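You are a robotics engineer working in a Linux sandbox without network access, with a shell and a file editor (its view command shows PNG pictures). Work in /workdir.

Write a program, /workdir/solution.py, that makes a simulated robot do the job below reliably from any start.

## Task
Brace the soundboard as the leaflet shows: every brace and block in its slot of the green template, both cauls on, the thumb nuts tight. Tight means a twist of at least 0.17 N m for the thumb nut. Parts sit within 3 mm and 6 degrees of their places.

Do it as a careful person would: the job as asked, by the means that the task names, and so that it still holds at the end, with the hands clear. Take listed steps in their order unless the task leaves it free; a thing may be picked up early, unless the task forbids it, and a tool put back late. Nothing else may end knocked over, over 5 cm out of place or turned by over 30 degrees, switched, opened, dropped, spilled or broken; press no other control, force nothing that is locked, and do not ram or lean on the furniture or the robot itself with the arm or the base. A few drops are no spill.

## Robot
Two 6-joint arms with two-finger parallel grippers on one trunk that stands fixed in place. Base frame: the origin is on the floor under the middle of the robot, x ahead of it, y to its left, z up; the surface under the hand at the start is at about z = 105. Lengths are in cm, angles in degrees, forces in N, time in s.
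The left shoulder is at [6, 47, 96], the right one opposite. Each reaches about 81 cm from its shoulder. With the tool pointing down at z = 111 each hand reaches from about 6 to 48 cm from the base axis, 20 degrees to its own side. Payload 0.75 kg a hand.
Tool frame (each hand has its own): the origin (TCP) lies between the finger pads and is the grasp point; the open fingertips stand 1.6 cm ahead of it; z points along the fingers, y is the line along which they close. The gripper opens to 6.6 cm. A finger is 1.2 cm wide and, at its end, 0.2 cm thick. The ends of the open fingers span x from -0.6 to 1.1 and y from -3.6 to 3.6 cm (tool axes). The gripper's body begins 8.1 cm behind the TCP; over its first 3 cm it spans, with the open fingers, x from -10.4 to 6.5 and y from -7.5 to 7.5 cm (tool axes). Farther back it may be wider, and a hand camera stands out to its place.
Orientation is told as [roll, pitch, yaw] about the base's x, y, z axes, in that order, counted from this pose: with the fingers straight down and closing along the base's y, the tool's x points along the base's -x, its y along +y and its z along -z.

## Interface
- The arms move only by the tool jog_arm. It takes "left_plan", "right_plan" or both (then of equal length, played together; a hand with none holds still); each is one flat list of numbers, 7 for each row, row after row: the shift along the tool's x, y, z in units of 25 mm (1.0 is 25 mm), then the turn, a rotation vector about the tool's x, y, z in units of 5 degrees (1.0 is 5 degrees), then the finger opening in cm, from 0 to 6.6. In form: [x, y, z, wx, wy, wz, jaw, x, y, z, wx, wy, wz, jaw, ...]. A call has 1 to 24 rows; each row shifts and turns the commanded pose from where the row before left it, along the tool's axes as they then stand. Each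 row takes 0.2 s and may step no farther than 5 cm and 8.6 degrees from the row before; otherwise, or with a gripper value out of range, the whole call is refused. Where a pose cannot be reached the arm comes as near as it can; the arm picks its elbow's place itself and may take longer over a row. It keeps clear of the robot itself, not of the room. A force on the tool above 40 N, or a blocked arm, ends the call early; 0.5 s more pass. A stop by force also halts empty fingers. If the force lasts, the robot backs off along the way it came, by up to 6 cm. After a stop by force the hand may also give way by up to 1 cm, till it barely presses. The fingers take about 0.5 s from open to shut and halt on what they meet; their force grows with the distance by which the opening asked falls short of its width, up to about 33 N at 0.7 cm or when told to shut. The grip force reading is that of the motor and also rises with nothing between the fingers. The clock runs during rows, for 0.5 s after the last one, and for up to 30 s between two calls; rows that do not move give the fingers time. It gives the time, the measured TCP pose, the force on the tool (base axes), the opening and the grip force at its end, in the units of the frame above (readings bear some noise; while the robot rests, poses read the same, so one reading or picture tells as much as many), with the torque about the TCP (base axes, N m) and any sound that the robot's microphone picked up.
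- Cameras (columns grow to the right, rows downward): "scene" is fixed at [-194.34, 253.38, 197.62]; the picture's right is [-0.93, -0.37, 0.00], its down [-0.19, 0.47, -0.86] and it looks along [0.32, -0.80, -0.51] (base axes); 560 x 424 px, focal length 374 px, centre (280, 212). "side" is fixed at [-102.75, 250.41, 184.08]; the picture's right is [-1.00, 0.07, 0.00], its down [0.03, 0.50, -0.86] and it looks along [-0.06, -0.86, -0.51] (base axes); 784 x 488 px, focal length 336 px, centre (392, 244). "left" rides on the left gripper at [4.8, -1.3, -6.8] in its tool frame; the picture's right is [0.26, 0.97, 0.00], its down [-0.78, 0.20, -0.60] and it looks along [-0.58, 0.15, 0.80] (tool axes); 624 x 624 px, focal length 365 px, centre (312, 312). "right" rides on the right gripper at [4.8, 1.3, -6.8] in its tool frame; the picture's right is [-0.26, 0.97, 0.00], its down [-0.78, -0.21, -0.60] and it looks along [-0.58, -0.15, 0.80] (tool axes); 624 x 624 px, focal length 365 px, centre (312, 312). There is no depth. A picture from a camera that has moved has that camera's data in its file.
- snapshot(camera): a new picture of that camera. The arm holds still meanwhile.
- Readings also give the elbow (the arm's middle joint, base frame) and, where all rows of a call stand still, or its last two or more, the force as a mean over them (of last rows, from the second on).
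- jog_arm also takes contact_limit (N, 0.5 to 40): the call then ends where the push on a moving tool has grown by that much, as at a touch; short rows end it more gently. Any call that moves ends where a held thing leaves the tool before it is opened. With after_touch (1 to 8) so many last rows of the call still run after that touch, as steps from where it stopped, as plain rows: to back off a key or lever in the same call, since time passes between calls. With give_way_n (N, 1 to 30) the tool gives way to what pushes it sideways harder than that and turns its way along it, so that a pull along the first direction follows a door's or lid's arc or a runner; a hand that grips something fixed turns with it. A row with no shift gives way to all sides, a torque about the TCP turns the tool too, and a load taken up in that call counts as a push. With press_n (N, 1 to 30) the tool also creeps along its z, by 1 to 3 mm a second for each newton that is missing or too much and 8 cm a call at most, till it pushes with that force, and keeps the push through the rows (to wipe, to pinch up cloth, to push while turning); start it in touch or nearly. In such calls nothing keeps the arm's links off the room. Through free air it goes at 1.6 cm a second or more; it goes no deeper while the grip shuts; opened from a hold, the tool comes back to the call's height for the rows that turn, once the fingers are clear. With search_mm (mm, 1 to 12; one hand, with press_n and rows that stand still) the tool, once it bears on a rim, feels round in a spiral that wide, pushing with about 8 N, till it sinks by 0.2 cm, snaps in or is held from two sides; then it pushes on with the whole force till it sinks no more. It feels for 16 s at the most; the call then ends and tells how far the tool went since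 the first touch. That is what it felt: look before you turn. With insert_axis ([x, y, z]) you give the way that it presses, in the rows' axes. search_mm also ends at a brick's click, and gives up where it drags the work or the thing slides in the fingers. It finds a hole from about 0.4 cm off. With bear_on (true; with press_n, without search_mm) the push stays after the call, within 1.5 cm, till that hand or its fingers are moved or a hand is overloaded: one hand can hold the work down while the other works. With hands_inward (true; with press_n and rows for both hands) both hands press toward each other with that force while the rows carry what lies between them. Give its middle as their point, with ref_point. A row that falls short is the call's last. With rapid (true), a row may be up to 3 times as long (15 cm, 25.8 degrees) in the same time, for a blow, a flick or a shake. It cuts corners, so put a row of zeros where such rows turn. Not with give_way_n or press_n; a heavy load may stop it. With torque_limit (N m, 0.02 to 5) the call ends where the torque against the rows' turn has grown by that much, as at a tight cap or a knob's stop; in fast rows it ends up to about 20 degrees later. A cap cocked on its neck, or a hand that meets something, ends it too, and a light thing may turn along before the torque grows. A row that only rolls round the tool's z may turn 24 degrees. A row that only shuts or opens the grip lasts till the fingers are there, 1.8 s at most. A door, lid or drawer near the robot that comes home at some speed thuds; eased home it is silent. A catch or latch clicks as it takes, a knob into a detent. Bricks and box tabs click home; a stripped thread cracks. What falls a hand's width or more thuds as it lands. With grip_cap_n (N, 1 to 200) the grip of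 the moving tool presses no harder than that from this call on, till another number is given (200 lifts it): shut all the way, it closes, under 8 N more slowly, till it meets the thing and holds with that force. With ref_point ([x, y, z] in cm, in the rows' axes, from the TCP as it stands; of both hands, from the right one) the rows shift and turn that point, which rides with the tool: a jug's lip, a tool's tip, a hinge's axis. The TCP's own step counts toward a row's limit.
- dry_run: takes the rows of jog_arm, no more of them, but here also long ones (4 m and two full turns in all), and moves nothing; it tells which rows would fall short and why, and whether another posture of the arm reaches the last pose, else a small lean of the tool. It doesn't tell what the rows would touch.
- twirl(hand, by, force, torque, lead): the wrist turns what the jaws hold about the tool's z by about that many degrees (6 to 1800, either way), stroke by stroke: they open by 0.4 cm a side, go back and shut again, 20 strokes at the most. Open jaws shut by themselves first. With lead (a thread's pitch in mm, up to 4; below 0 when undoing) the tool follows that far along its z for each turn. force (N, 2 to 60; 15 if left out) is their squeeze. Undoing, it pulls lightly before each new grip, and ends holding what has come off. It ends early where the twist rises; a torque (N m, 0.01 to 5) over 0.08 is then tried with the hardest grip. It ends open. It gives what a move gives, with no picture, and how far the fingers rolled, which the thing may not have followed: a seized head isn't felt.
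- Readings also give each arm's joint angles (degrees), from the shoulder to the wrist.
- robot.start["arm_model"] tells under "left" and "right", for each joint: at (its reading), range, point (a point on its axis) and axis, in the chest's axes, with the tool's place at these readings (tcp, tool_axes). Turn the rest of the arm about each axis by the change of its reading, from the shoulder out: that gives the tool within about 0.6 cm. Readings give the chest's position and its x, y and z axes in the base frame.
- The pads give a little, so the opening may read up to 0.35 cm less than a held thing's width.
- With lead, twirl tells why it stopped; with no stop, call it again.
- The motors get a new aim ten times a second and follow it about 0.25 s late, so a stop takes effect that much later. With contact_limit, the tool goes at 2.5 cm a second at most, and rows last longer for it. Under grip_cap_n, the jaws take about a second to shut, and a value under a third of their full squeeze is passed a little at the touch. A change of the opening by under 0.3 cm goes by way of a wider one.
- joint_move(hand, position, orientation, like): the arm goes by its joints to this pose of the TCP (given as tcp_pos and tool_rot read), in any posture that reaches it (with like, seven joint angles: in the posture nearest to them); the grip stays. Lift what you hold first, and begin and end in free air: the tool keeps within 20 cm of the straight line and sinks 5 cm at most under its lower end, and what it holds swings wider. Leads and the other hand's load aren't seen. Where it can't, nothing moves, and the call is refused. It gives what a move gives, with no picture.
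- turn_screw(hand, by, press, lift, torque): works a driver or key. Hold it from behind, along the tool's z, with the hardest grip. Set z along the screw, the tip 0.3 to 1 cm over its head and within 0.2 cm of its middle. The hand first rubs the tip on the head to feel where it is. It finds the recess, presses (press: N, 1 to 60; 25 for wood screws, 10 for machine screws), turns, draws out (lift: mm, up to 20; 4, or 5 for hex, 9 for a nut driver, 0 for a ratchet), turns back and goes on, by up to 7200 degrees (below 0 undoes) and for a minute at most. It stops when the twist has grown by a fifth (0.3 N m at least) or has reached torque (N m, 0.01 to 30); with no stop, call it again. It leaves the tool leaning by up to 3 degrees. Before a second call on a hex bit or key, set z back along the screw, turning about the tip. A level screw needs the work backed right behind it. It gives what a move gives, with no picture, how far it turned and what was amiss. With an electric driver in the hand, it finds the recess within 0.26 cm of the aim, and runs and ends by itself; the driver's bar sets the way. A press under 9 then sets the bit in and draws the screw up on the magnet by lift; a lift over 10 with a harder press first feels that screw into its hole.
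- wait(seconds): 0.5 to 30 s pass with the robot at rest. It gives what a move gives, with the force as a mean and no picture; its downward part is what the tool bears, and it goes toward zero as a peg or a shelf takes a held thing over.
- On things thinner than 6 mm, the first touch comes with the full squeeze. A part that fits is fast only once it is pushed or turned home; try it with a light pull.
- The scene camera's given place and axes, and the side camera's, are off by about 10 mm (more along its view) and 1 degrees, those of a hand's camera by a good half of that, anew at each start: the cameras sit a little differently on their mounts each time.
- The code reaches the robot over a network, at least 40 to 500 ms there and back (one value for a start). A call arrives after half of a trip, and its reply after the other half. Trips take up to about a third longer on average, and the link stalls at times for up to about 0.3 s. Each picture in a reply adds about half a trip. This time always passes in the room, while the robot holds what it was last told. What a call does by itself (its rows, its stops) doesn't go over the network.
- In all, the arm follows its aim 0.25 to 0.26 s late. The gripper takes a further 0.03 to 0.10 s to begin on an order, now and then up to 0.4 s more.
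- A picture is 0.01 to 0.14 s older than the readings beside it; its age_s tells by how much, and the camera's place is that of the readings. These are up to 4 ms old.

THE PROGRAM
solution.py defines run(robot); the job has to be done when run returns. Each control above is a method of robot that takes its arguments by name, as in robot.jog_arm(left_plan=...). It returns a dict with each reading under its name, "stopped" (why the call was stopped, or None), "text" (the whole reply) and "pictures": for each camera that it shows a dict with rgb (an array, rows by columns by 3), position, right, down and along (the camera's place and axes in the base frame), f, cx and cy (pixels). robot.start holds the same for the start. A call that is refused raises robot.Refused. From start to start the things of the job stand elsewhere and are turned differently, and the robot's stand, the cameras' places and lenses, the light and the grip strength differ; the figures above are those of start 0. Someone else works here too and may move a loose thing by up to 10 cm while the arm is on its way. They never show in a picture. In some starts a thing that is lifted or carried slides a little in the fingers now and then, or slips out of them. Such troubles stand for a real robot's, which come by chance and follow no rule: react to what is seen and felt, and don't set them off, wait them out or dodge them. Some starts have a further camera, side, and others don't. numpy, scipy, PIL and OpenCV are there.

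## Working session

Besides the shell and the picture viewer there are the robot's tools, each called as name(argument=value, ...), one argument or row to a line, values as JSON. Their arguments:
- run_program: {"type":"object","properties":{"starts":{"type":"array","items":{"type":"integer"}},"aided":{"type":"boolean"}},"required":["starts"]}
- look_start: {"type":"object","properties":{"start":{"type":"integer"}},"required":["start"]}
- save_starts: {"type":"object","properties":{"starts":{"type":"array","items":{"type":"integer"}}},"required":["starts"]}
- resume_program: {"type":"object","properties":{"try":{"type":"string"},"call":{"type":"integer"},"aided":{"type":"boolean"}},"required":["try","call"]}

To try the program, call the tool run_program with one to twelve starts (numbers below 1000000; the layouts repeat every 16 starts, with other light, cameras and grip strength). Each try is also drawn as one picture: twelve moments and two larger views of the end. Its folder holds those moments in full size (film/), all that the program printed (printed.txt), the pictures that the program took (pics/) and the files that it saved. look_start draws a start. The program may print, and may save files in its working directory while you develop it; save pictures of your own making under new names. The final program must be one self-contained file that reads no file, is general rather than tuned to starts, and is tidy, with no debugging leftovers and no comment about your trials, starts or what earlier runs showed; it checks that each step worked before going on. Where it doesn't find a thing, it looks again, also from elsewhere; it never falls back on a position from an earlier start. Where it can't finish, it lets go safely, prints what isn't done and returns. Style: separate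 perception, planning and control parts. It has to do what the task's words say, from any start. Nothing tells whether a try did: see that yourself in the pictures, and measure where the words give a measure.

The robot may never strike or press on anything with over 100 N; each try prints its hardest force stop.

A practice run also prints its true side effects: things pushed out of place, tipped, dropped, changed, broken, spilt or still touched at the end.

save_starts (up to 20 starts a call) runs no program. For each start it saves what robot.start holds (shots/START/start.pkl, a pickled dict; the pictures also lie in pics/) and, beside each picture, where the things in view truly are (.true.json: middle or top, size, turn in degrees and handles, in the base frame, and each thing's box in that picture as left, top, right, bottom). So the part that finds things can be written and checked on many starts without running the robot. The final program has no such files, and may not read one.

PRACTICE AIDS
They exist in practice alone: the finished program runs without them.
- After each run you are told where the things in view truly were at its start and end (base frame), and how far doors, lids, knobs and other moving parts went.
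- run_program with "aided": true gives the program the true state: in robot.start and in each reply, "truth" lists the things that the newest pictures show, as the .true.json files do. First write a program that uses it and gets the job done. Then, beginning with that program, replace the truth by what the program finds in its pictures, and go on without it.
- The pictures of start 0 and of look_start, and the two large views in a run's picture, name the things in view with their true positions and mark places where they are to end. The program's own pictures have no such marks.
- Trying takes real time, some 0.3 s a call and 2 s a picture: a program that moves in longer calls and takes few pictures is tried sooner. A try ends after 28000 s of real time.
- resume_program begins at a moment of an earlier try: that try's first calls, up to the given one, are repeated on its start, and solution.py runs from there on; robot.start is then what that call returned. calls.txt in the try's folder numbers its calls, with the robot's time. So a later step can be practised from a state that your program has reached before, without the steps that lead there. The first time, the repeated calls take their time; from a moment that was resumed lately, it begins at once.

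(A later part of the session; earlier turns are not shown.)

```bash
cd /workdir && grep -E "slide|berth [0-9]+ \[|SETB|carry" tmp/mock1/notes.txt | cut -c1-100 | tail -42 | head -32; awk '/slide 0.69 4.23/{f=1} f' tmp/mock1/notes.txt | grep -v "pic\|board" | head -60 | cut -c1-110 | awk 'NR%2==1'
```

```text
 slide 2.80 9.64 0.00 left 0.00 -14.20 83.92 (u-3 l40) yaw 0.0 t 655.0
 slide 1.00 8.51 0.00 left 0.00 -14.20 83.92 (u-2 l45) yaw 0.0 t 727.3
 slide 0.88 7.23 0.00 left 0.00 -14.20 83.92 (u-1 l35) yaw 0.0 t 791.5
 slide 0.90 6.16 0.00 left 0.00 -14.20 83.92 (u-1 l35) yaw 0.0 t 850.9
 slide 0.88 10.85 0.00 left 0.00 -14.20 83.92 (u-2 l30) yaw 0.0 t 905.3
 slide 0.86 9.61 0.00 left 0.00 -14.20 83.92 (u-2 l25) yaw 0.0 t 979.1
 slide 0.81 7.64 0.00 left 0.00 -14.20 83.92 (u-2 l25) yaw 0.0 t 1048.1
 slide 0.79 6.55 0.00 left -0.00 -14.20 83.92 (u-2 l25) yaw 0.0 t 1108.7
 slide 0.75 5.38 0.00 left 0.00 -14.20 83.92 (u-2 l25) yaw 0.0 t 1164.7
 slide 0.69 4.23 0.00 left 0.00 -14.20 83.92 (u-2 l25) yaw 0.0 t 1215.7
 slide -1.27 3.45 0.00 left -0.00 -14.20 83.92 (u2 l25) yaw 0.0 t 1261.9
 slide 0.96 0.91 0.00 left -0.00 -14.20 83.92 (u-3 l15) yaw 0.0 t 1291.9
 carry caul 59.55 20.03 84.62 l(u-2 l15) t 1319.8
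 berth 9 [59.67 40.36  0.  ]
 carry caul 64.67 60.86 80.70 l(u0 l15) t 1340.5
 slide 1.21 6.00 0.00 left 0.00 -2.00 83.92 (u0 l15) yaw 0.0 t 1373.2
 slide -2.73 -2.00 0.00 left 0.00 -2.00 83.92 (u-2 l15) yaw 0.0 t 1405.0
 slide -2.73 -2.00 0.00 left 0.00 -2.00 83.92 (u-2 l15) yaw 0.0 t 1447.6
 slide -2.73 -2.00 0.00 left 0.00 -2.00 83.92 (u-2 l15) yaw 0.0 t 1460.8
 slide -2.73 -1.99 0.00 left 0.00 -2.00 83.92 (u-2 l15) yaw 0.0 t 1474.0
 slide -2.73 -2.00 0.00 left 0.00 -2.00 83.92 (u-2 l15) yaw 0.0 t 1487.0
 slide -2.72 -2.00 0.00 left 0.00 -2.00 83.92 (u-2 l15) yaw 0.0 t 1500.2
 carry caul 62.40 40.36 84.62 l(u-2 l30) t 1522.8
SETBACK Setback('the fingers missed the caul') 1528.8 
 carry caul 62.40 40.36 84.62 l(u-2 l30) t 1544.2
SETBACK Setback('the fingers missed the caul') 1550.2 
SETBACK Setback("the short brace can't be brought to its place") 1556.2 
SETBACK Setback("the short brace can't be brought to its place") 1557.7 
SETBACK Setback("the short brace can't be brought to its place") 1559.2 
SETBACK Setback("the short brace can't be brought to its place") 1560.7 
SETBACK Setback("the short brace can't be brought to its place") 1562.2 
SETBACK Setback("the short brace can't be brought to its place") 1563.7 
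 slide 0.69 4.23 0.00 left 0.00 -14.20 83.92 (u-2 l25) yaw 0.0 t 1215.7
   drag 0.69 4.23 0.00 1.39 0.0 2.08 [0 0 0] ([60.2, 31.1, 0.0], 0, 80)
   drag 0.69 4.23 0.01 4.16 0.0 2.08 [0 0 0] ([60.2, 31.1, 0.0], 0, 80)
   drag 0.69 4.23 0.01 5.80 2.5 2.08 [0 0 0] ([60.2, 31.1, 0.0], 0, 80)
   drag 0.69 4.23 0.01 5.80 7.5 2.08 [0 0 0] ([60.2, 31.1, 0.0], 0, 80)
   drag 0.25 4.28 -0.39 5.80 10 2.08 [0 0 0] ([60.7, 31.1, 0.0], 0, 80)
   drag 0.46 3.96 -0.62 5.80 10 2.08 [0 0 0] ([60.4, 31.4, 0.0], 0, 80)
   drag 0.59 3.76 -0.69 5.80 10 2.08 [0 0 0] ([60.3, 31.6, 0.0], 0, 80)
   drag 0.67 3.63 -0.66 5.80 10 2.08 [0 0 0] ([60.2, 31.7, 0.0], 0, 80)
   drag 0.73 3.54 -0.54 5.80 10 2.08 [0 0 0] ([60.2, 31.8, 0.0], 0, 80)
   drag 0.69 3.49 -0.45 5.80 10 2.08 [0 0 0] ([60.2, 31.8, 0.0], 0, 80)
   drag 0.63 3.48 -0.49 5.80 10 2.08 [0 0 0] ([60.3, 31.9, 0.0], 0, 80)
   drag -1.27 3.45 0.00 0.00 0.0 2.08 [0 0 0] ([60.2, 31.9, 0.0], 0, 80)
   drag -0.71 3.07 -0.98 1.67 0.0 2.08 [0 0 0] ([59.7, 32.3, 0.0], 0, 80)
   drag -0.20 2.55 -1.44 3.77 0.0 2.08 [0 0 0] ([59.2, 32.8, 0.0], 0, 80)
   drag 0.13 2.04 -1.71 5.80 2.5 2.08 [0 0 0] ([58.8, 33.3, 0.0], 0, 80)
   drag 0.60 1.42 -1.69 5.80 5.0 2.08 [0 0 0] ([58.4, 33.9, 0.0], 0, 80)
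   drag 0.81 1.15 -1.21 5.80 10.0 2.08 [0 0 0] ([58.2, 34.2, 0.0], 0, 80)
   drag 0.97 0.91 -0.17 5.80 10 2.08 [0 0 0] ([58.0, 34.4, 0.0], 0, 80)
   drag 0.96 0.91 0.00 0.00 0.0 2.08 [0 0 0] ([58.0, 34.4, 0.0], 0, 80)
   drag 0.96 0.91 0.63 1.96 0.0 2.08 [0 0 0] ([58.0, 34.4, 0.0], 0, 80)
   drag 0.96 0.91 1.26 3.91 0.0 2.08 [0 0 0] ([58.0, 34.4, 0.0], 0, 80)
   drag 0.80 0.92 1.75 5.80 2.5 2.08 [0 0 0] ([58.2, 34.4, 0.0], 0, 80)
   drag 0.26 0.95 1.11 5.80 7.5 2.08 [0 0 0] ([58.7, 34.4, 0.0], 0, 80)
  track ('-0.14 -0.14 -0.00', '0.02 0.01 0.08', '0.51')
  gap 2.08 after -0.00 0.00 -0.00
   work7 -0.33 -0.03 0.21 0.01 1.37 -0.21 [0 0 0] T 80.0/2
   opened 0.00 0.00 0.00
  track ('-0.01 -0.10 -0.00', '0.03 0.01 0.07', '0.49')
  track ('-0.00 0.11 -0.03', '0.06 0.00 0.05', '0.49')
```

```bash
cd /workdir; ls dev src; wc -l src/*.py; cat dev/x.py | head -80
```

```text
dev:
__pycache__
_e.py
ba0.pkl
ba0.py
ba0.txt
build.py
core.py
e1.py
e2.py
ed.py
edit.sh
err0.py
err1.py
explib.py
fing0.py
geo1.py
geo2.py
kin.py
layouts.pkl
layouts.py
lint.py
logs.py
mo.pkl
mock.py
mockall.sh
mockall2.sh
mont.py
notes.txt
off.py
ortho.py
plt.py
rv.py
seats.py
sol_cross.py
sol_full.py
sol_mix.py
t_all.py
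t_bn.py
t_bn2.py
t_board.py
t_bt.py
t_cal.py
t_dbg.py
t_drag.py
t_drops.py
t_ends.py
t_env.py
t_ev.py
t_fm.py
t_goal.py
t_hand.py
t_hold.py
t_hov.py
t_hz.py
t_k.py
t_l.py
t_l1.py
t_lag.py
t_lead.py
t_log.py
t_miss.py
t_nut.py
t_pl.py
t_plan.py
t_prof.py
t_shape.py
t_smoke.py
t_sp.py
t_spot.py
t_steady.py
t_stiff.py
t_str.py
t_stray.py
t_tilt.py
t_tip.py
t_tr.py
t_txt.py
t_why.py
t_x.py
t_y.py
t_z.py
taps.sh
x.py

src:
a_geometry.py
b_vision.py
c_parts.py
d_scene.py
e_planning.py
f_control.py
g_rig.py
h_hands.py
i_job.py
   362 src/a_geometry.py
   407 src/b_vision.py
   423 src/c_parts.py
   292 src/d_scene.py
   475 src/e_planning.py
   170 src/f_control.py
   241 src/g_rig.py
   340 src/h_hands.py
   322 src/i_job.py
  3032 total
"""experiment helpers, exec'd after core"""
import pickle,time,os
from explib import Log
_out=open('notes.txt','a')
def say(*a):
    print(*a,file=_out); _out.flush()
_snap=Arm.snapshot
VIEWS=[]
def _s(self):
    v=_snap(self); VIEWS.append(v); return v
Arm.snapshot=_s
_send=Arm.send
LAG=[]
def _sd(self,commands,**o):
    k=self.command_known; q0=self.joints
    r=_send(self,commands,**o)
    LAG.append((self.side,k and r,self.rising.copy(),q0,self.joints,backward(self.side,self.command)[0],self.aim,self.force,self.gap))
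    if self.stopped: say('STOP',self.side,self.stopped)
    elif k and not self.command_known: say('SHORT',self.side,[l[:200] for l in self.robot.last['text'].split('\n') if 'reach' in l or 'touch' in l or 'press' in l or 'sank' in l])
    return r
Arm.send=_sd
def ncalls(rig): return rig.arms['left'].robot.n
def dump(rig,name):
    sc=rig.scene; c=sc.calibration
    d=dict(before=c.before,cal=(c.values,c.board_guess,c.covariance,[(s.side,s.joints,s.camera,s.covariance,s.on_board) for s in c.sightings]),
      parts=[{**p.__dict__,'kind':p.kind.name} for p in sc.parts],scene={k:v for k,v in sc.__dict__.items() if k not in('calibration','parts')},
      arms={s:{k:v for k,v in a.__dict__.items() if k not in('robot','calibration')} for s,a in rig.arms.items()},lag=LAG,
      views=[(v.side,v.joints,v.gap,v.focal) for v in VIEWS],call=ncalls(rig))
    pickle.dump(d,open(name+'.pkl','wb')); say('DUMP',name,'call',ncalls(rig),'clock',rig.arms['left'].robot.last['clock'])
def restore_scene(sc,d):
    c=sc.calibration; c.values,c.board_guess,c.covariance,S=d['cal']; c.sightings=[Sighting(*s) for s in S]
    if len(c.values)==33:
        def pad(v,C):
            C=np.insert(np.insert(C,[30,30],0,0),[30,30],0,1); C[30,30]=C[31,31]=.0625; return np.insert(v,[30,30],0),C
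        c.values,c.covariance=pad(c.values,c.covariance); d['before']=pad(*d['before'])
    K={k.name:k for k in KINDS}; sc.parts=[]
    for p in d['parts']:
        q=Part(K[p['kind']],p['pose']); p.pop('placed',0); q.__dict__.update({**p,'kind':K[p['kind']]}); sc.parts.append(q)
    sc.__dict__.update(d['scene'])
    if 'before' in d: c.before=d['before']
    else: sc.home=sc.board; sc.counts={k:3 for k in sc.counts}
def restore(rig,f):
    d=pickle.load(open(f,'rb')); restore_scene(rig.scene,d)
    for s,a in rig.arms.items():
        a.__dict__.update(d['arms'][s])
        if a.trim.shape!=(6,): a.trim=np.zeros(6)
    rig.arms['left'].robot.n=d['call']
def f6(a): return ' '.join('%.2f'%x for x in a)
def slot_pose(sc,n):
    k,x,y,yaw=SLOTS[n]; return sc.board@flat_pose(x,y,FLOOR_Z,yaw)
def orient(p):
    if p.notch_votes<0: p.pose=p.pose@HALF_TURN; p.notch_votes*=-1
def truth(rig,part):
    t=[x for x in rig.arms['left'].robot.truth if x['name']==part.kind.name]
    t=min(t,key=lambda x:np.linalg.norm(np.array(x['centre'])-part.centre),default=None)
    return t and (t['centre'],t['yaw'],t['tilt'],t['foot_top_z'])
def clock(rig): return rig.arms['left'].robot.last['clock']
_dump,_restore=dump,restore
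def dump(rig,name):
    _dump(rig,name); d=pickle.load(open(name+'.pkl','rb'))
    d['loads']={s:l and (rig.scene.parts.index(l.part),l.grasp.__dict__,l.hold,l.refuge) for s,l in rig.loads.items()}
    pickle.dump(d,open(name+'.pkl','wb'))
def restore(rig,f):
    _restore(rig,f); d=pickle.load(open(f,'rb'))
    for s,l in d.get('loads',{}).items(): rig.loads[s]=l and Load(rig.scene.parts[l[0]],Grasp(*l[1].values()),l[2],l[-1])
def gdesc(g):
    T=g.tool if g.held is None else g.held; return '(u%.0f l%.0f'%(carry(T,(PAD_X,0,TIP_Z))[0],np.degrees(np.arccos(min(1,-T[2,2]))))+(' r%d'%g.slant if g.slant else '')+')'
def _things(rig): return rig.arms['left'].robot.last.get('truth') or []
def live(rig,part):
    t=[x for x in (rig.arms['left'].robot.truth+_things(rig)) if part.kind.name in x['name']]
    t=min(t[::-1],key=lambda x:np.linalg.norm(np.array(x['centre'])-part.centre),default=None)
    return t and (t['centre'],t['yaw'],t['tilt'])
def true_offset(rig,part):
    T=rig.arms['left'].robot.truth; b=[x for x in T if 'board' in x['name']]; t=[x for x in T if part.kind.name in x['name']]
    if not t: return None
    t=min(t,key=lambda x:np.linalg.norm(np.array(x['centre'])-part.centre))
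    s='foot %.1f tilt %d'%(t['foot_top_z'][0],t['tilt'])
    return s
def board_truth(rig):
    b=[x for x in _things(rig) if 'board' in x['name']]
```

```bash
cd /workdir; grep -n "" tmp/mock1/notes.txt | cut -c1-220 | sed -n 1,400p | grep -v "^.*  look" | head -220
```

```text
1:  board -0.24 -0.10 -0.02 0.01 0.06 -0.01 rough
2:  board -0.00 -0.01 0.01 -0.03 0.01 0.01 rough
3:  board -0.02 0.03 0.02 -0.04 0.02 -0.00 
4:  pic 11
5:  board 0.02 -0.01 0.03 -0.01 -0.03 -0.01 
6:  pic 13
7:  board 0.01 -0.03 0.04 -0.02 -0.01 -0.00 rough
8:  board 0.01 0.08 -0.00 0.09 -0.01 0.03 
9:  board 0.02 -0.01 -0.01 -0.05 -0.03 0.00 
10:  pic 21
11:  board 0.02 -0.05 0.02 -0.09 -0.02 0.05 
12:  pic 23
13:  board -0.02 -0.01 0.02 -0.01 0.03 -0.00 
14:  pic 26
15:  board 0.04 -0.00 0.02 -0.06 0.01 -0.12 
16:  pic 28
17:  board None None
18:  pic 30
19:  board None None
20:  pic 32
21:  board -0.00 0.02 0.01 0.03 -0.00 -0.01 
22:  pic 35
23:  board None None
24:  pic 37
25:  board None None
26:  pic 39
27:  board -0.04 -0.01 0.03 -0.02 -0.01 0.02 
28:  pic 41
29:DUMP survey call 41 clock 60.3
30:  board 0.03 -0.04 -0.00 -0.03 -0.08 -0.04 
31:  pic 43
32:  votes 3.00
33: carry lower cross brace 45.68 27.09 80.80 l(u0 l5) t 64.4
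34:  board None None
35:  pic 45
36:  track ('0.03 -0.01 0.12', '0.06 0.00 0.05', '0.98')
37:  pick miss -0.00 0.00 0.01
38:  gap 0.78 after -0.00 0.00 0.01
39:  board None None
40:  pic 51
41:  hold [0.00 -0.02 0.11 0.09 0.02 0.02 | 1.00] [0.06 -0.02 0.13 0.11 -0.08 -0.01 | 0.96]
42:   work7 -0.24 0.13 0.12 0.48 1.01 0.07 [0 0 0] T 80.0/1
43:   relaxed 0.00 0.00 0.00
44:   opened 0.00 0.00 0.00
45: slide -5.60 0.00 0.00 left -13.80 -2.00 82.00 (u0 l20) yaw -0.0 t 81.7
46:  board 0.01 0.02 -0.01 0.02 -0.05 -0.02 
47:  pic 57
48:   drag -5.60 0.00 0.00 0.00 0.0 1.48 [0 0 0] ([65.0, 7.5, 0.0], 0, 80)
49:   drag -5.37 -0.18 -0.59 -0.79 0.0 1.48 [0 0 0] ([64.8, 7.7, 0.0], 0, 80)
50:   drag -5.06 -0.38 -0.99 -1.67 0.0 1.48 [0 0 0] ([64.5, 7.9, 0.0], 0, 80)
51:   drag -4.72 -0.56 -1.25 -2.66 0.0 1.48 [0 0 0] ([64.1, 8.1, 0.0], 0, 80)
52:   drag -4.44 -0.66 -1.48 -3.77 0.0 1.48 [0 0 0] ([63.8, 8.2, 0.0], 0, 80)
53:   drag -4.09 -0.75 -1.60 -4.90 0.0 1.48 [0 0 0] ([63.5, 8.3, 0.0], 0, 80)
54:   drag -3.84 -0.79 -1.77 -5.80 2.5 1.48 [0 0 0] ([63.2, 8.3, 0.0], 0, 80)
55:   drag -3.84 -0.79 -2.12 -5.80 5.0 1.48 [0 0 0] ([63.2, 8.3, 0.0], 0, 80)
56:   drag -2.07 -1.35 -0.79 -5.80 5.0 1.48 [0 0 0] ([61.5, 8.9, 0.0], 0, 80)
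57:   drag -2.07 -1.35 -0.76 -5.80 7.5 1.48 [0 0 0] ([61.5, 8.9, 0.0], 0, 80)
58:   drag -2.00 -1.36 -0.68 -5.80 10.0 1.48 [0 0 0] ([61.4, 8.9, 0.0], 0, 80)
59:   drag -2.03 -1.24 -0.75 -5.80 10 1.48 [0 0 0] ([61.4, 8.7, 0.0], 0, 80)
60:   drag -1.77 -1.32 -0.55 -5.80 10 1.48 [0 0 0] ([61.2, 8.8, 0.0], 0, 80)
61:   drag -1.83 -1.07 -0.76 -5.80 10 1.48 [0 0 0] ([61.2, 8.6, 0.0], 0, 80)
62:   drag -1.55 -1.15 -0.66 -5.80 10 1.48 [0 0 0] ([60.9, 8.7, 0.0], 0, 80)
63:   drag -1.57 -1.05 -0.85 -5.80 10 1.48 [0 0 0] ([61.0, 8.6, 0.0], 0, 80)
64:   drag -1.27 -1.15 -0.74 -5.80 10 1.48 [0 0 0] ([60.7, 8.7, 0.0], 0, 80)
65:   drag -1.31 -0.97 -0.83 -5.80 10 1.48 [0 0 0] ([60.7, 8.5, 0.0], 0, 80)
66:   drag -1.04 -1.05 -0.67 -5.80 10 1.48 [0 0 0] ([60.4, 8.6, 0.0], 0, 80)
67:   drag -1.12 -0.70 -0.80 -5.80 10 1.48 [0 0 0] ([60.5, 8.2, 0.0], 0, 80)
68:   drag -0.87 -0.79 -0.69 -5.80 10 1.48 [0 0 0] ([60.3, 8.3, 0.0], 0, 80)
69:   drag -0.94 -0.45 -0.86 -5.80 10 1.48 [0 0 0] ([60.3, 8.0, 0.0], 0, 80)
70:   drag 0.43 -0.84 0.24 -5.80 10 1.48 [0 0 0] ([59.0, 8.3, 0.0], 0, 80)
71:  board 0.04 0.02 0.01 0.01 -0.04 -0.03 rough
72:  pic 87
73:DUMP drawn call 87 clock 130.4
74: berth 0 None
75:  board 0.04 -0.02 0.05 0.04 -0.08 -0.06 
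76:  pic 89
77:  votes 4.00
78: carry lower cross brace 61.68 43.00 80.80 l(u-2 l20) t 134.7
79:  board None None
80:  pic 91
81:  track ('0.06 -0.00 0.03', '0.08 0.00 0.05', '0.94')
82:  pick miss -0.00 0.00 -0.00
83:  gap 0.78 after -0.00 0.00 -0.00
84:  board -0.02 0.01 -0.02 0.02 0.05 0.01 
85:  pic 97
86:  hold [0.00 -0.01 0.07 0.03 0.06 0.04 | 1.00] [0.06 -0.02 0.09 0.06 -0.13 -0.04 | 1.00]
87:   work7 -0.35 -0.01 0.07 0.03 1.66 -0.16 [0 0 0] T 82.7/2
88:   hover 0.00 -0.00 0.00
89:   sway (0.25, 0.3, 0) 0.6
90:   work35 0.01 -0.01 -0.00 0.02 0.05 0.03 [0 0 0] T 82.4/0
91:   relaxed 0.00 -0.00 0.01
92:   opened -0.07 0.05 -0.11
93:  board -0.02 0.02 0.02 -0.00 0.06 0.01 
94:  pic 107
95:  inplace 1 -0.03 -0.01 0.05 2.36 -0.01 -0.07 rise 0.05 doubt 0.06 a 0.93
96:  confirm 0.05 TRUE foot 82.4 tilt 0
97:DUMP p0 call 107 clock 165.8
98: berth 1 None
99:  board 0.02 -0.02 0.03 0.04 -0.06 -0.09 
100:  pic 109
101:  board None None
102:  pic 111
103:  votes -1.00
104: carry upper cross brace 73.66 35.65 80.80 l(u0 l35)>r(u6 l40) t 172.0
105:  board None None
106:  pic 113
107:  track ('0.06 0.03 0.07', '0.08 0.00 0.05', '0.95')
108:  pick miss 0.01 0.00 0.00
109:  gap 0.78 after 0.01 0.00 0.00
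110:  board -0.02 -0.01 0.01 -0.01 -0.03 0.04 
111:  pic 119
112:  hold [-0.00 -0.02 0.04 0.05 -0.12 -0.01 | 1.00] [0.32 -0.02 0.06 0.07 -0.24 -0.06 | 0.98]
113:   work7 -0.40 -0.16 0.05 0.05 2.47 -1.01 [0 0 0] T 82.7/3
114:   relaxed 0.05 0.09 0.01
115:   opened 0.07 0.22 -0.13
116:  board -0.02 -0.00 0.00 -0.02 0.04 0.02 
117:  pic 126
118:  track ('-0.12 0.11 -0.35', '0.03 0.01 0.07', '0.88')
119:  votes 2.00
120: carry upper cross brace 49.86 -1.65 83.50 r(u6 l40) t 199.1
121:  board 0.03 0.03 0.04 0.03 -0.05 -0.03 
122:  pic 128
123:  track ('-0.01 -0.02 0.15', '0.12 0.01 0.05', '0.95')
124:  pick miss 0.00 0.00 0.00
125:  gap 0.78 after 0.00 0.00 0.00
126: steady left (u-12 l25) t 211.5
127:  board 0.01 0.02 -0.00 0.04 -0.01 0.00 
128:  pic 135
129:  pick miss 0.00 -0.01 0.00
130:  gap 0.78 after 0.00 -0.01 0.00
131:  steadied [0 0 0] [56.7, 8.6, 83.1] y-45 t0 [np.float64(82.4), 0]
132:  board -0.01 -0.00 -0.01 -0.02 -0.01 -0.01 
133:  pic 141
134:  hold [-0.01 -0.02 0.04 -0.07 0.04 0.04 | 0.91] [0.09 -0.03 0.09 0.21 0.44 0.12 | 0.91]
135:   work7 0.39 0.01 0.04 -0.01 -1.97 -0.03 [0 0 0] T 84.0/2
136:   hover -0.00 -0.00 0.01
137:   sway (0.25, 0.3, 0) 0.6
138:   work35 0.03 -0.03 0.91 -0.00 -0.06 0.06 [0 0 0] T 83.3/0
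139:   mesh 0 0.03 -0.03 0.91 [56.7, 8.6, 83.1] y-45 t0 [np.float64(82.4), 0]
140:   work28 0.03 -0.02 -0.00 -0.07 -3.96 0.22 [0 0 0] T 82.4/4
141:   relaxed 0.01 0.02 0.05
142:   opened -0.19 -0.19 -0.73
143:  board 0.02 0.01 -0.01 0.00 -0.03 -0.04 
144:  pic 153
145:  inplace 1 -0.01 -0.04 0.06 2.64 0.15 0.12 rise 0.09 doubt 0.04 a 0.80
146:  confirm 0.09 TRUE foot 82.4 tilt 0
147:DUMP p1 call 156 clock 255.2
148: berth 2 None
149:  board None None
150:  pic 159
151: carry long tone bar 79.37 56.40 80.65 l(u-3 l35) t 263.2
152:  board None None
153:  pic 161
154:  track ('0.00 -0.01 0.02', '0.01 0.00 0.06', '0.98')
155:  pick miss -0.00 0.01 -0.00
156:  gap 0.68 after -0.00 0.01 -0.00
157:  board -0.00 0.02 -0.02 0.00 -0.04 0.04 
158:  pic 167
159:  hold [-0.08 -0.01 0.06 0.08 0.16 0.11 | 0.98] [-0.09 0.00 0.02 0.16 0.48 0.21 | 1.00]
160:   work7 -0.37 0.11 0.06 -0.02 1.67 0.63 [0 0 0] T 82.7/2
161:   hover 0.01 -0.00 0.01
162:   sway (0.25, 0.3, 0) 0.6
163:   work35 -0.04 -0.02 -0.00 0.00 -0.03 -0.05 [0 0 0] T 82.4/0
164:   relaxed 0.01 -0.02 0.02
165:   opened -0.04 0.02 -0.05
166:  board 0.00 0.01 -0.00 0.01 0.04 -0.05 
167:  pic 177
168:  inplace 1 -0.01 -0.02 0.06 0.56 0.30 0.39 rise 0.10 doubt 0.08 a 0.95
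169:  confirm 0.10 TRUE foot 82.4 tilt 0
170:DUMP p2 call 177 clock 294.1
171: berth 3 None
172:  board -0.01 -0.02 -0.00 0.01 0.05 -0.02 
173:  pic 179
174:  board None None
175:  pic 181
176: carry short tone bar 74.98 43.66 80.65 l(u-2 l30) t 299.3
177:  board None None
178:  pic 183
179:  track ('0.00 0.02 -0.14', '0.01 0.01 0.08', '0.94')
180:  pick miss -0.01 0.00 -0.01
181:  gap 0.68 after -0.01 0.00 -0.01
182:  board 0.00 0.02 -0.00 0.05 -0.02 -0.03 
183:  pic 189
184:  hold [-0.01 0.01 0.00 -0.06 0.08 0.08 | 1.00] [-0.01 0.02 -0.01 -0.04 0.19 0.13 | 1.00]
185:   work7 -0.38 0.01 -0.01 -0.15 1.68 0.24 [0 0 0] T 82.7/2
186:   hover 0.01 0.00 0.01
187:   sway (0.25, 0.3, 0) 0.6
188:   work35 -0.01 0.02 0.01 0.01 -0.01 0.03 [0 0 0] T 82.4/0
189:   work16 -0.01 0.01 0.00 0.11 0.78 -0.01 [0 0 0] T 82.4/1
190:   relaxed 0.01 -0.01 0.01
191:   opened -0.09 0.04 -0.11
192:  board -0.00 -0.01 0.01 -0.04 0.04 -0.01 
193:  pic 200
194:  inplace 1 -0.03 -0.02 0.04 1.51 0.01 -0.12 rise 0.05 doubt 0.07 a 0.96
195:  confirm 0.05 TRUE foot 82.4 tilt 0
196:DUMP p3 call 200 clock 333.2
197: berth 4 None
198:  board None None
199:  pic 202
200: carry shoulder bar 56.58 45.09 80.80 l(u2 l5)>r(u-3 l30) t 336.3
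201:  board None None
202:  pic 204
203:  track ('0.04 -0.00 0.10', '0.03 0.00 0.07', '0.97')
204:  pick miss 0.00 -0.00 0.00
205:  gap 0.78 after 0.00 -0.00 0.00
206:  board 0.01 0.00 0.01 -0.00 -0.03 0.06 
207:  pic 210
208:  hold [0.00 -0.02 0.15 0.11 0.02 0.03 | 0.95] [0.00 -0.02 0.16 0.11 0.22 0.06 | 0.95]
209:   work7 0.21 0.18 0.15 0.73 -1.09 -0.18 [0 0 0] T 82.7/1
210:   relaxed 0.01 0.01 -0.00
211:   opened 0.01 0.01 -0.00
212:  board 0.01 -0.05 -0.00 -0.09 -0.04 -0.01 
213:  pic 217
214:  track ('-0.01 -0.00 -0.08', '0.02 0.01 0.08', '0.95')
215: carry shoulder bar 48.27 5.55 83.50 r(u-3 l30) t 361.4
216:  board -0.01 0.01 0.01 0.01 0.02 0.04 
217:  pic 219
218:  track ('0.07 0.01 0.00', '0.08 0.00 0.05', '0.91')
219:  pick miss -0.00 0.00 0.00
220:  gap 0.78 after -0.00 0.00 0.00
```

```bash
cd /workdir; grep -n -E "slide|berth|Setback|setback|FAIL|DUMP|carry|missed|anew|refind" tmp/mock1/notes.txt | cut -c1-170 | sed -n '/DUMP p12/,$p' | head -70
```

```text
(no output)
```

```bash
cd /workdir; cat src/i_job.py
```

```text
# ======================================================================================
# The job
# ======================================================================================

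SLOT_PLACES, CAUL_PLACES, NUT_PLACES = ([n for n, (kind, _) in enumerate(PLACES) if kind.family in families]
                                        for families in (("brace", "block"), ("caul",), ("nut",)))
MOST_STAGES = 30            # of one move of the board
FAULTS = (Setback, ValueError, LookupError, cv2.error)      # the last three come from a picture that can't be made sense of


class Job(Hands):
    """Works through the leaflet, looking again and retrying where a step fails."""

    def attempt(self, step, *arguments, tries=4):
        """Repeats a step till it reports success, tidying up after each setback. Tells whether it succeeded."""
        trouble = None
        for _ in range(tries):
            try:
                if trouble:
                    self.recover(trouble)
                trouble = None
                if step(*arguments):
                    return True
            except FAULTS as setback:
                say('SETBACK', repr(setback), clock(self), '' if isinstance(setback, Setback) else __import__('traceback').format_exc())
                print("Setback:", setback)
                trouble = setback
        if trouble:
            self.recover(trouble)
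        return False

    def back_off(self, side):
        """Lifts a hand clear of what is under it. Gives the part that has slipped out of it, if one has."""
        arm, load = self.arms[side], self.loads[side]
        slipped = load and arm.gap < load.grasp.width - 0.45 and load.part
        if load:
            load.part.pose = arm.tool @ load.hold
        if slipped:
            self.loads[side] = None
        if side == self.steadying:
            self.steadying = None
        if arm.tool[2, 3] < 92:
            if not self.loads[side]:
                arm.relax()
                arm.set_jaw(min(6.6, max(arm.jaw, arm.gap + 1.0)))
            arm.follow(straight(arm.tool, within_reach(self.calibration, side, shifted(arm.tool, 4 * UP)), 1.0))
        arm.anchor()
        return slipped

    def recover(self, trouble):
        """Gets the hands free and the knowledge of the scene right again."""
        lost = [part for part in map(self.back_off, sorted(SIDES, key=lambda side: side == self.steadying)) if part]
        lost += [trouble.part] if isinstance(trouble, Lost) else []
        self.scene.parts = [p for p in self.scene.parts if p not in lost]
        for side in SIDES:
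            if self.loads[side]:
                self.set_aside(side)
        for part in lost:
            self.search(part.centre * (1, 1, 0) + TABLE_Z * UP)
        if not lost and self.scene.home is not None:
            self.scene.loosen_board(0.3, 1.0)
            self.sight_board_anew(min(SIDES, key=self.at_rest))

    def choose(self, number, shunned):
        """The loose part that is easiest to bring to a place."""
        kind, goals = PLACES[number][0], self.scene.board @ ways_to_lie(number)
        if not self.scene.loose(kind):
            self.search(carry(self.scene.home, (0, 35 if kind.family == "brace" else -35, TABLE_Z)))
        parts = self.scene.loose(kind)
        if not parts:
            raise Setback(f"no {kind.name} is to be seen")
        return min(parts, key=lambda p: plan_carries(self.scene, p, goals, shunned)[1]) if len(parts) > 1 else parts[0]

    def find_notch(self, side, part):
        """Turns a cross brace's frame towards its notch."""
        for _ in range(3):
            if abs(part.notch_votes) < 0.8:
                self.inspect(side, part, None, [part.pose[:3, 1], -part.pose[:3, 1]] * (part.kind is UPPER_CROSS))
        say('  votes %.2f' % part.notch_votes)
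        if part.notch_votes < 0:
            part.pose, part.notch_votes = part.pose @ HALF_TURN, -part.notch_votes

    def take(self, part, places, shunned, busy=None):
        """Picks a part up to bring it to one of the places (board's frame). Gives the arm and the place.

        Where it takes several carries, the first is made, and there is nothing to give.
        """
        def plan():
            carries, _ = plan_carries(self.scene, part, self.scene.board @ places, shunned, busy)
            if carries is None or part.kind is not kind:
                raise Setback(f"the {kind.name} can't be brought to its place")
            return carries

        kind = part.kind
        first = plan()[0]
        self.inspect(first.side, part, part.pose @ first.grasp.tool)
        if kind.notch:
            self.find_notch(first.side, part)
        first, *later = plan()
        say(' carry', part.kind.name, f6(part.centre), '>'.join(c.side[0] + gdesc(c.grasp) for c in [first] + later), 't', clock(self))
        place = inverse(self.scene.board) @ first.goal
        self.use(first.side)
        shunned.append((first.side, first.grasp))
        self.grip(first.side, part, first.grasp, first.goal if later else part.pose)
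        self.lift(first.side)
        if not later:
            return first.side, place
        self.put_down(first.side, first.goal)
        shunned.clear()
        return None, None

    def shunt(self, part, goal, shunned):
        """Makes one carry towards getting a part out of the board's way to a point."""
        rests = places_on_bench(self.scene, self.scene.relief(part), part.kind)
        rests = rests[~self.scene.in_the_way(goal, carry_all(rests, 1.05 * PART_SKIN[part.kind]))]
        side, place = self.take(part, inverse(self.scene.board) @ rests, shunned)
        if side:
            self.put_down(side, self.scene.board @ place)

    def move_board(self, goal):
        """Clears the way and slides the board to a point of the bench, in stages, as long as it gets nearer."""
        shunned, lacks = [], []
        for _ in range(MOST_STAGES):
            lack = np.linalg.norm(goal - self.scene.board[:3, 3])
            if lack < 1.3 or (len(lacks) > 2 and lack > lacks[-3] - 0.5):
                return lack < 1.3
            aim = next_aim(self.scene, goal)
            obstacles = self.scene.obstacles(aim)
            if obstacles:
                self.shunt(obstacles[0], aim, shunned)
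            else:
                lacks.append(lack)
                self.slide_board(aim - self.scene.board[:3, 3])
        return False

    def advance(self, number, shunned):
        """Makes one carry towards filling a place. Tells whether the place is now filled."""
        part = self.choose(number, shunned)
        if part.kind is UPPER_CROSS:
            return self.advance_across(part, number, shunned)
        side, place = self.take(part, ways_to_lie(number), shunned)
        if side is None:
            return False
        self.seat(side, place)
        return self.leave(side, number, place)

    def advance_across(self, part, number, shunned):
        """The same for the upper cross brace. It would roll the lower one over, so the other hand holds that meanwhile."""
        lower = self.scene.occupant(number - 1)
        helper = min(SIDES, key=lambda side: shoulder(side) @ lower.pose[:3, 0])
        side, place = self.take(part, ways_to_lie(number), shunned, helper)
        if side is None:
            return False
        load = self.loads[side]
        self.steady(helper, lower, self.scene.board @ place @ inverse(load.hold))
        self.seat(side, place)
        for _ in range(3):
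            if self.leave(side, number, place):
                self.back_off(helper)
                return True
            self.grip(side, part, load.grasp, load.refuge)
            self.mesh(side, self.scene.board @ place)
        raise Setback(f"the {part.kind.name} didn't go into its place")

    def leave(self, side, number, place):
        """Lets go of the held part in its place. Tells whether it is seen to be at home there."""
        part = self.loads[side].part
        self.release(side)
        part.slot, part.turned = number, 0.0
        part.pose = self.scene.board @ (nut_place(number, 0) if part.kind is NUT else place)
        return self.confirm(side, part)

    def confirm(self, side, part):
        """Looks, from both sides if need be, whether a part is at home in its place. If not, it counts as loose again."""
        views, sides = [], [part.pose[:3, 1], -part.pose[:3, 1]]
        for limit in (0.16, 0.22):
            views.append(self.look_at(side, part.solid.corners, None, max(16, 0.9 * part.kind.size[0]), 38, sides))
            misfit = self.scene.misfit_in_place(views, part)
            say('  confirm %.2f' % misfit, 'TRUE', true_offset(self, part))
            if misfit < limit + 0.1 * (part.slot not in SLOT_PLACES):
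                return True
            sides = [min(sides, key=lambda s: s @ (views[0].camera[:3, 3] - part.centre))]
        part.slot, part.pose = None, shifted(part.pose, 0.15 * UP)
        return False

    def fill(self, number):
        """Brings a place within reach and puts the right part into it, unless it is there."""
        shunned = []
        for _ in range(2):
            self.attempt(self.berth_for, number, tries=3)
            if self.scene.occupant(number) or self.attempt(self.advance, number, shunned, tries=6):
                return True
        return False

    def draw_board(self):
        """Draws the board nearer, as far as it rests safely on the bench, so that the arms reach all its places."""
        return self.move_board(carry(self.scene.home, (-safe_pull(self.scene), 0, 0)))

    def return_board(self):
        """Slides the board back to just short of where it was, clear of the leaflet."""
        return self.move_board(carry(self.scene.home, (-2.4, 0, 0)))

    def berth_for(self, number):
        """Slides the board sideways, if a place is too far from both arms.

        Only a caul takes the board far and keeps it straight, best the one ahead. Before the cauls' turn, one is borrowed.
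        """
        scene = self.scene
        self.return_handle(number)
        berth = plan_berth(scene, number)
        say(' berth', number, berth)
        if berth is None:
            return True
        if not scene.cauls() and np.linalg.norm(berth - scene.board[:3, 3]) > LONG_WAY:
            way = unit(berth - scene.board[:3, 3]) @ scene.board[:3, :3]
            seat = max(CAUL_PLACES, key=lambda n: min(ease_at(scene, n), 1) + PLACES[n][1][:3, 3] @ way / 100)
            if not self.attempt(self.advance, seat, [], tries=6):
                return False
        self.attempt(self.move_board, berth, tries=2)
        self.return_handle(number)
        return can_fill(scene, number)

    def return_handle(self, number):
        """Takes the cauls off the board where a slot is yet to be filled."""
        for caul in self.scene.cauls() * (number in SLOT_PLACES):
            self.shunt(caul, self.scene.board[:3, 3], [])

    def fasten(self, number):
        """Puts a nut on a stud, unless one is there, and tightens it."""
        return self.fill(number) and self.attempt(lambda: self.screw_down(self.scene.occupant(number)))

    def fasten_all(self):
        """Tightens the nuts, the near ones first. Tightening one end of a caul may slacken the other, which is tried again."""
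        queue = sorted(NUT_PLACES, key=lambda n: PLACES[n][1][0, 3])
        for _ in range(10):
            number = queue.pop(0)
            before = self.scene.occupant(number).turned if self.scene.occupant(number) else 0
            if self.fasten(number) and self.scene.occupant(number).turned > before + 60:
                mate = next(n for n in NUT_PLACES if n != number and PLACES[n][1][1, 3] == PLACES[number][1][1, 3])
                queue += [mate] * (mate not in queue)
            dump(self, 'n%d' % _)
            if not queue:
                break

    def review(self, numbers):
        """Looks once more at parts that are in their places; those that have come out count as loose again."""
        parts = [p for p in map(self.scene.occupant, numbers) if p and p.kind is not LOWER_CROSS]
        for side in SIDES:
            own = [p for p in parts if self.nearer_side(p.centre) == side]
            view = own and self.look_at(side, np.vstack([p.solid.corners for p in own]), None, 26, 30)
            for part in own:
                if self.scene.misfit_in_place([view], part) > 0.22:
                    self.confirm(side, part)
        return True

    def fill_all(self, numbers):
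        """Fills places in their order, then checks them all. Tells whether all are filled."""
        for _ in range(3):
            for number in numbers:
                if not self.scene.occupant(number):
                    if not self.fill(number):
                        return False
                    dump(self, 'p%d' % number)
            self.attempt(self.review, numbers)
            if all(map(self.scene.occupant, numbers)):
                return True
        return False

    def take_stock(self):
        """Finds the board and all the parts."""
        views = self.find_board() if min(self.scene.counts[side, "board"] for side in SIDES) < 2 else []
        self.survey()
        for view in views:
            self.scene.locate(view)
            self.scene.learn_parts(view)
        self.complete_survey()
        return True

    def brace(self):
        """Does the job, step by step."""
        if self.attempt(self.take_stock):
            dump(self, 'survey')
            self.attempt(self.draw_board)
            dump(self, 'drawn')
            self.assemble()

    def assemble(self):
        """Fills the slots, puts the cauls on and tightens the nuts. The board goes back in any case."""
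        if self.fill_all(SLOT_PLACES) and self.fill_all(CAUL_PLACES):
            self.fasten_all()
        self.attempt(self.return_board, tries=3)

    def clear_hands(self):
        """Sets down what the hands still hold and draws them back."""
        for side in SIDES:
            if self.loads[side]:
                self.set_aside(side)
            self.rest(side)
        return True

    def undone(self):
        """What is left to do, in words."""
        left = [f"a {kind.name} isn't in its place" for n, (kind, _) in enumerate(PLACES) if not self.scene.occupant(n)]
        left += ["a thumb nut isn't tight" for p in self.scene.parts if p.placed and p.kind is NUT and not p.tight]
        if self.scene.home is not None and np.linalg.norm(difference(self.scene.home, self.scene.board)[:3]) > 4.5:
            left.append("the board isn't back in its place")
        return left


def run(robot):
    job = Job(robot)
    try:
        job.brace()
    except FAULTS as setback:
        print("Stopped:", setback)
    try:
        job.attempt(job.clear_hands)
    except FAULTS as setback:
        print("The hands couldn't be drawn back:", setback)
    print("Not done: " + "; ".join(job.undone()) if job.undone() else "The soundboard is braced.")
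```

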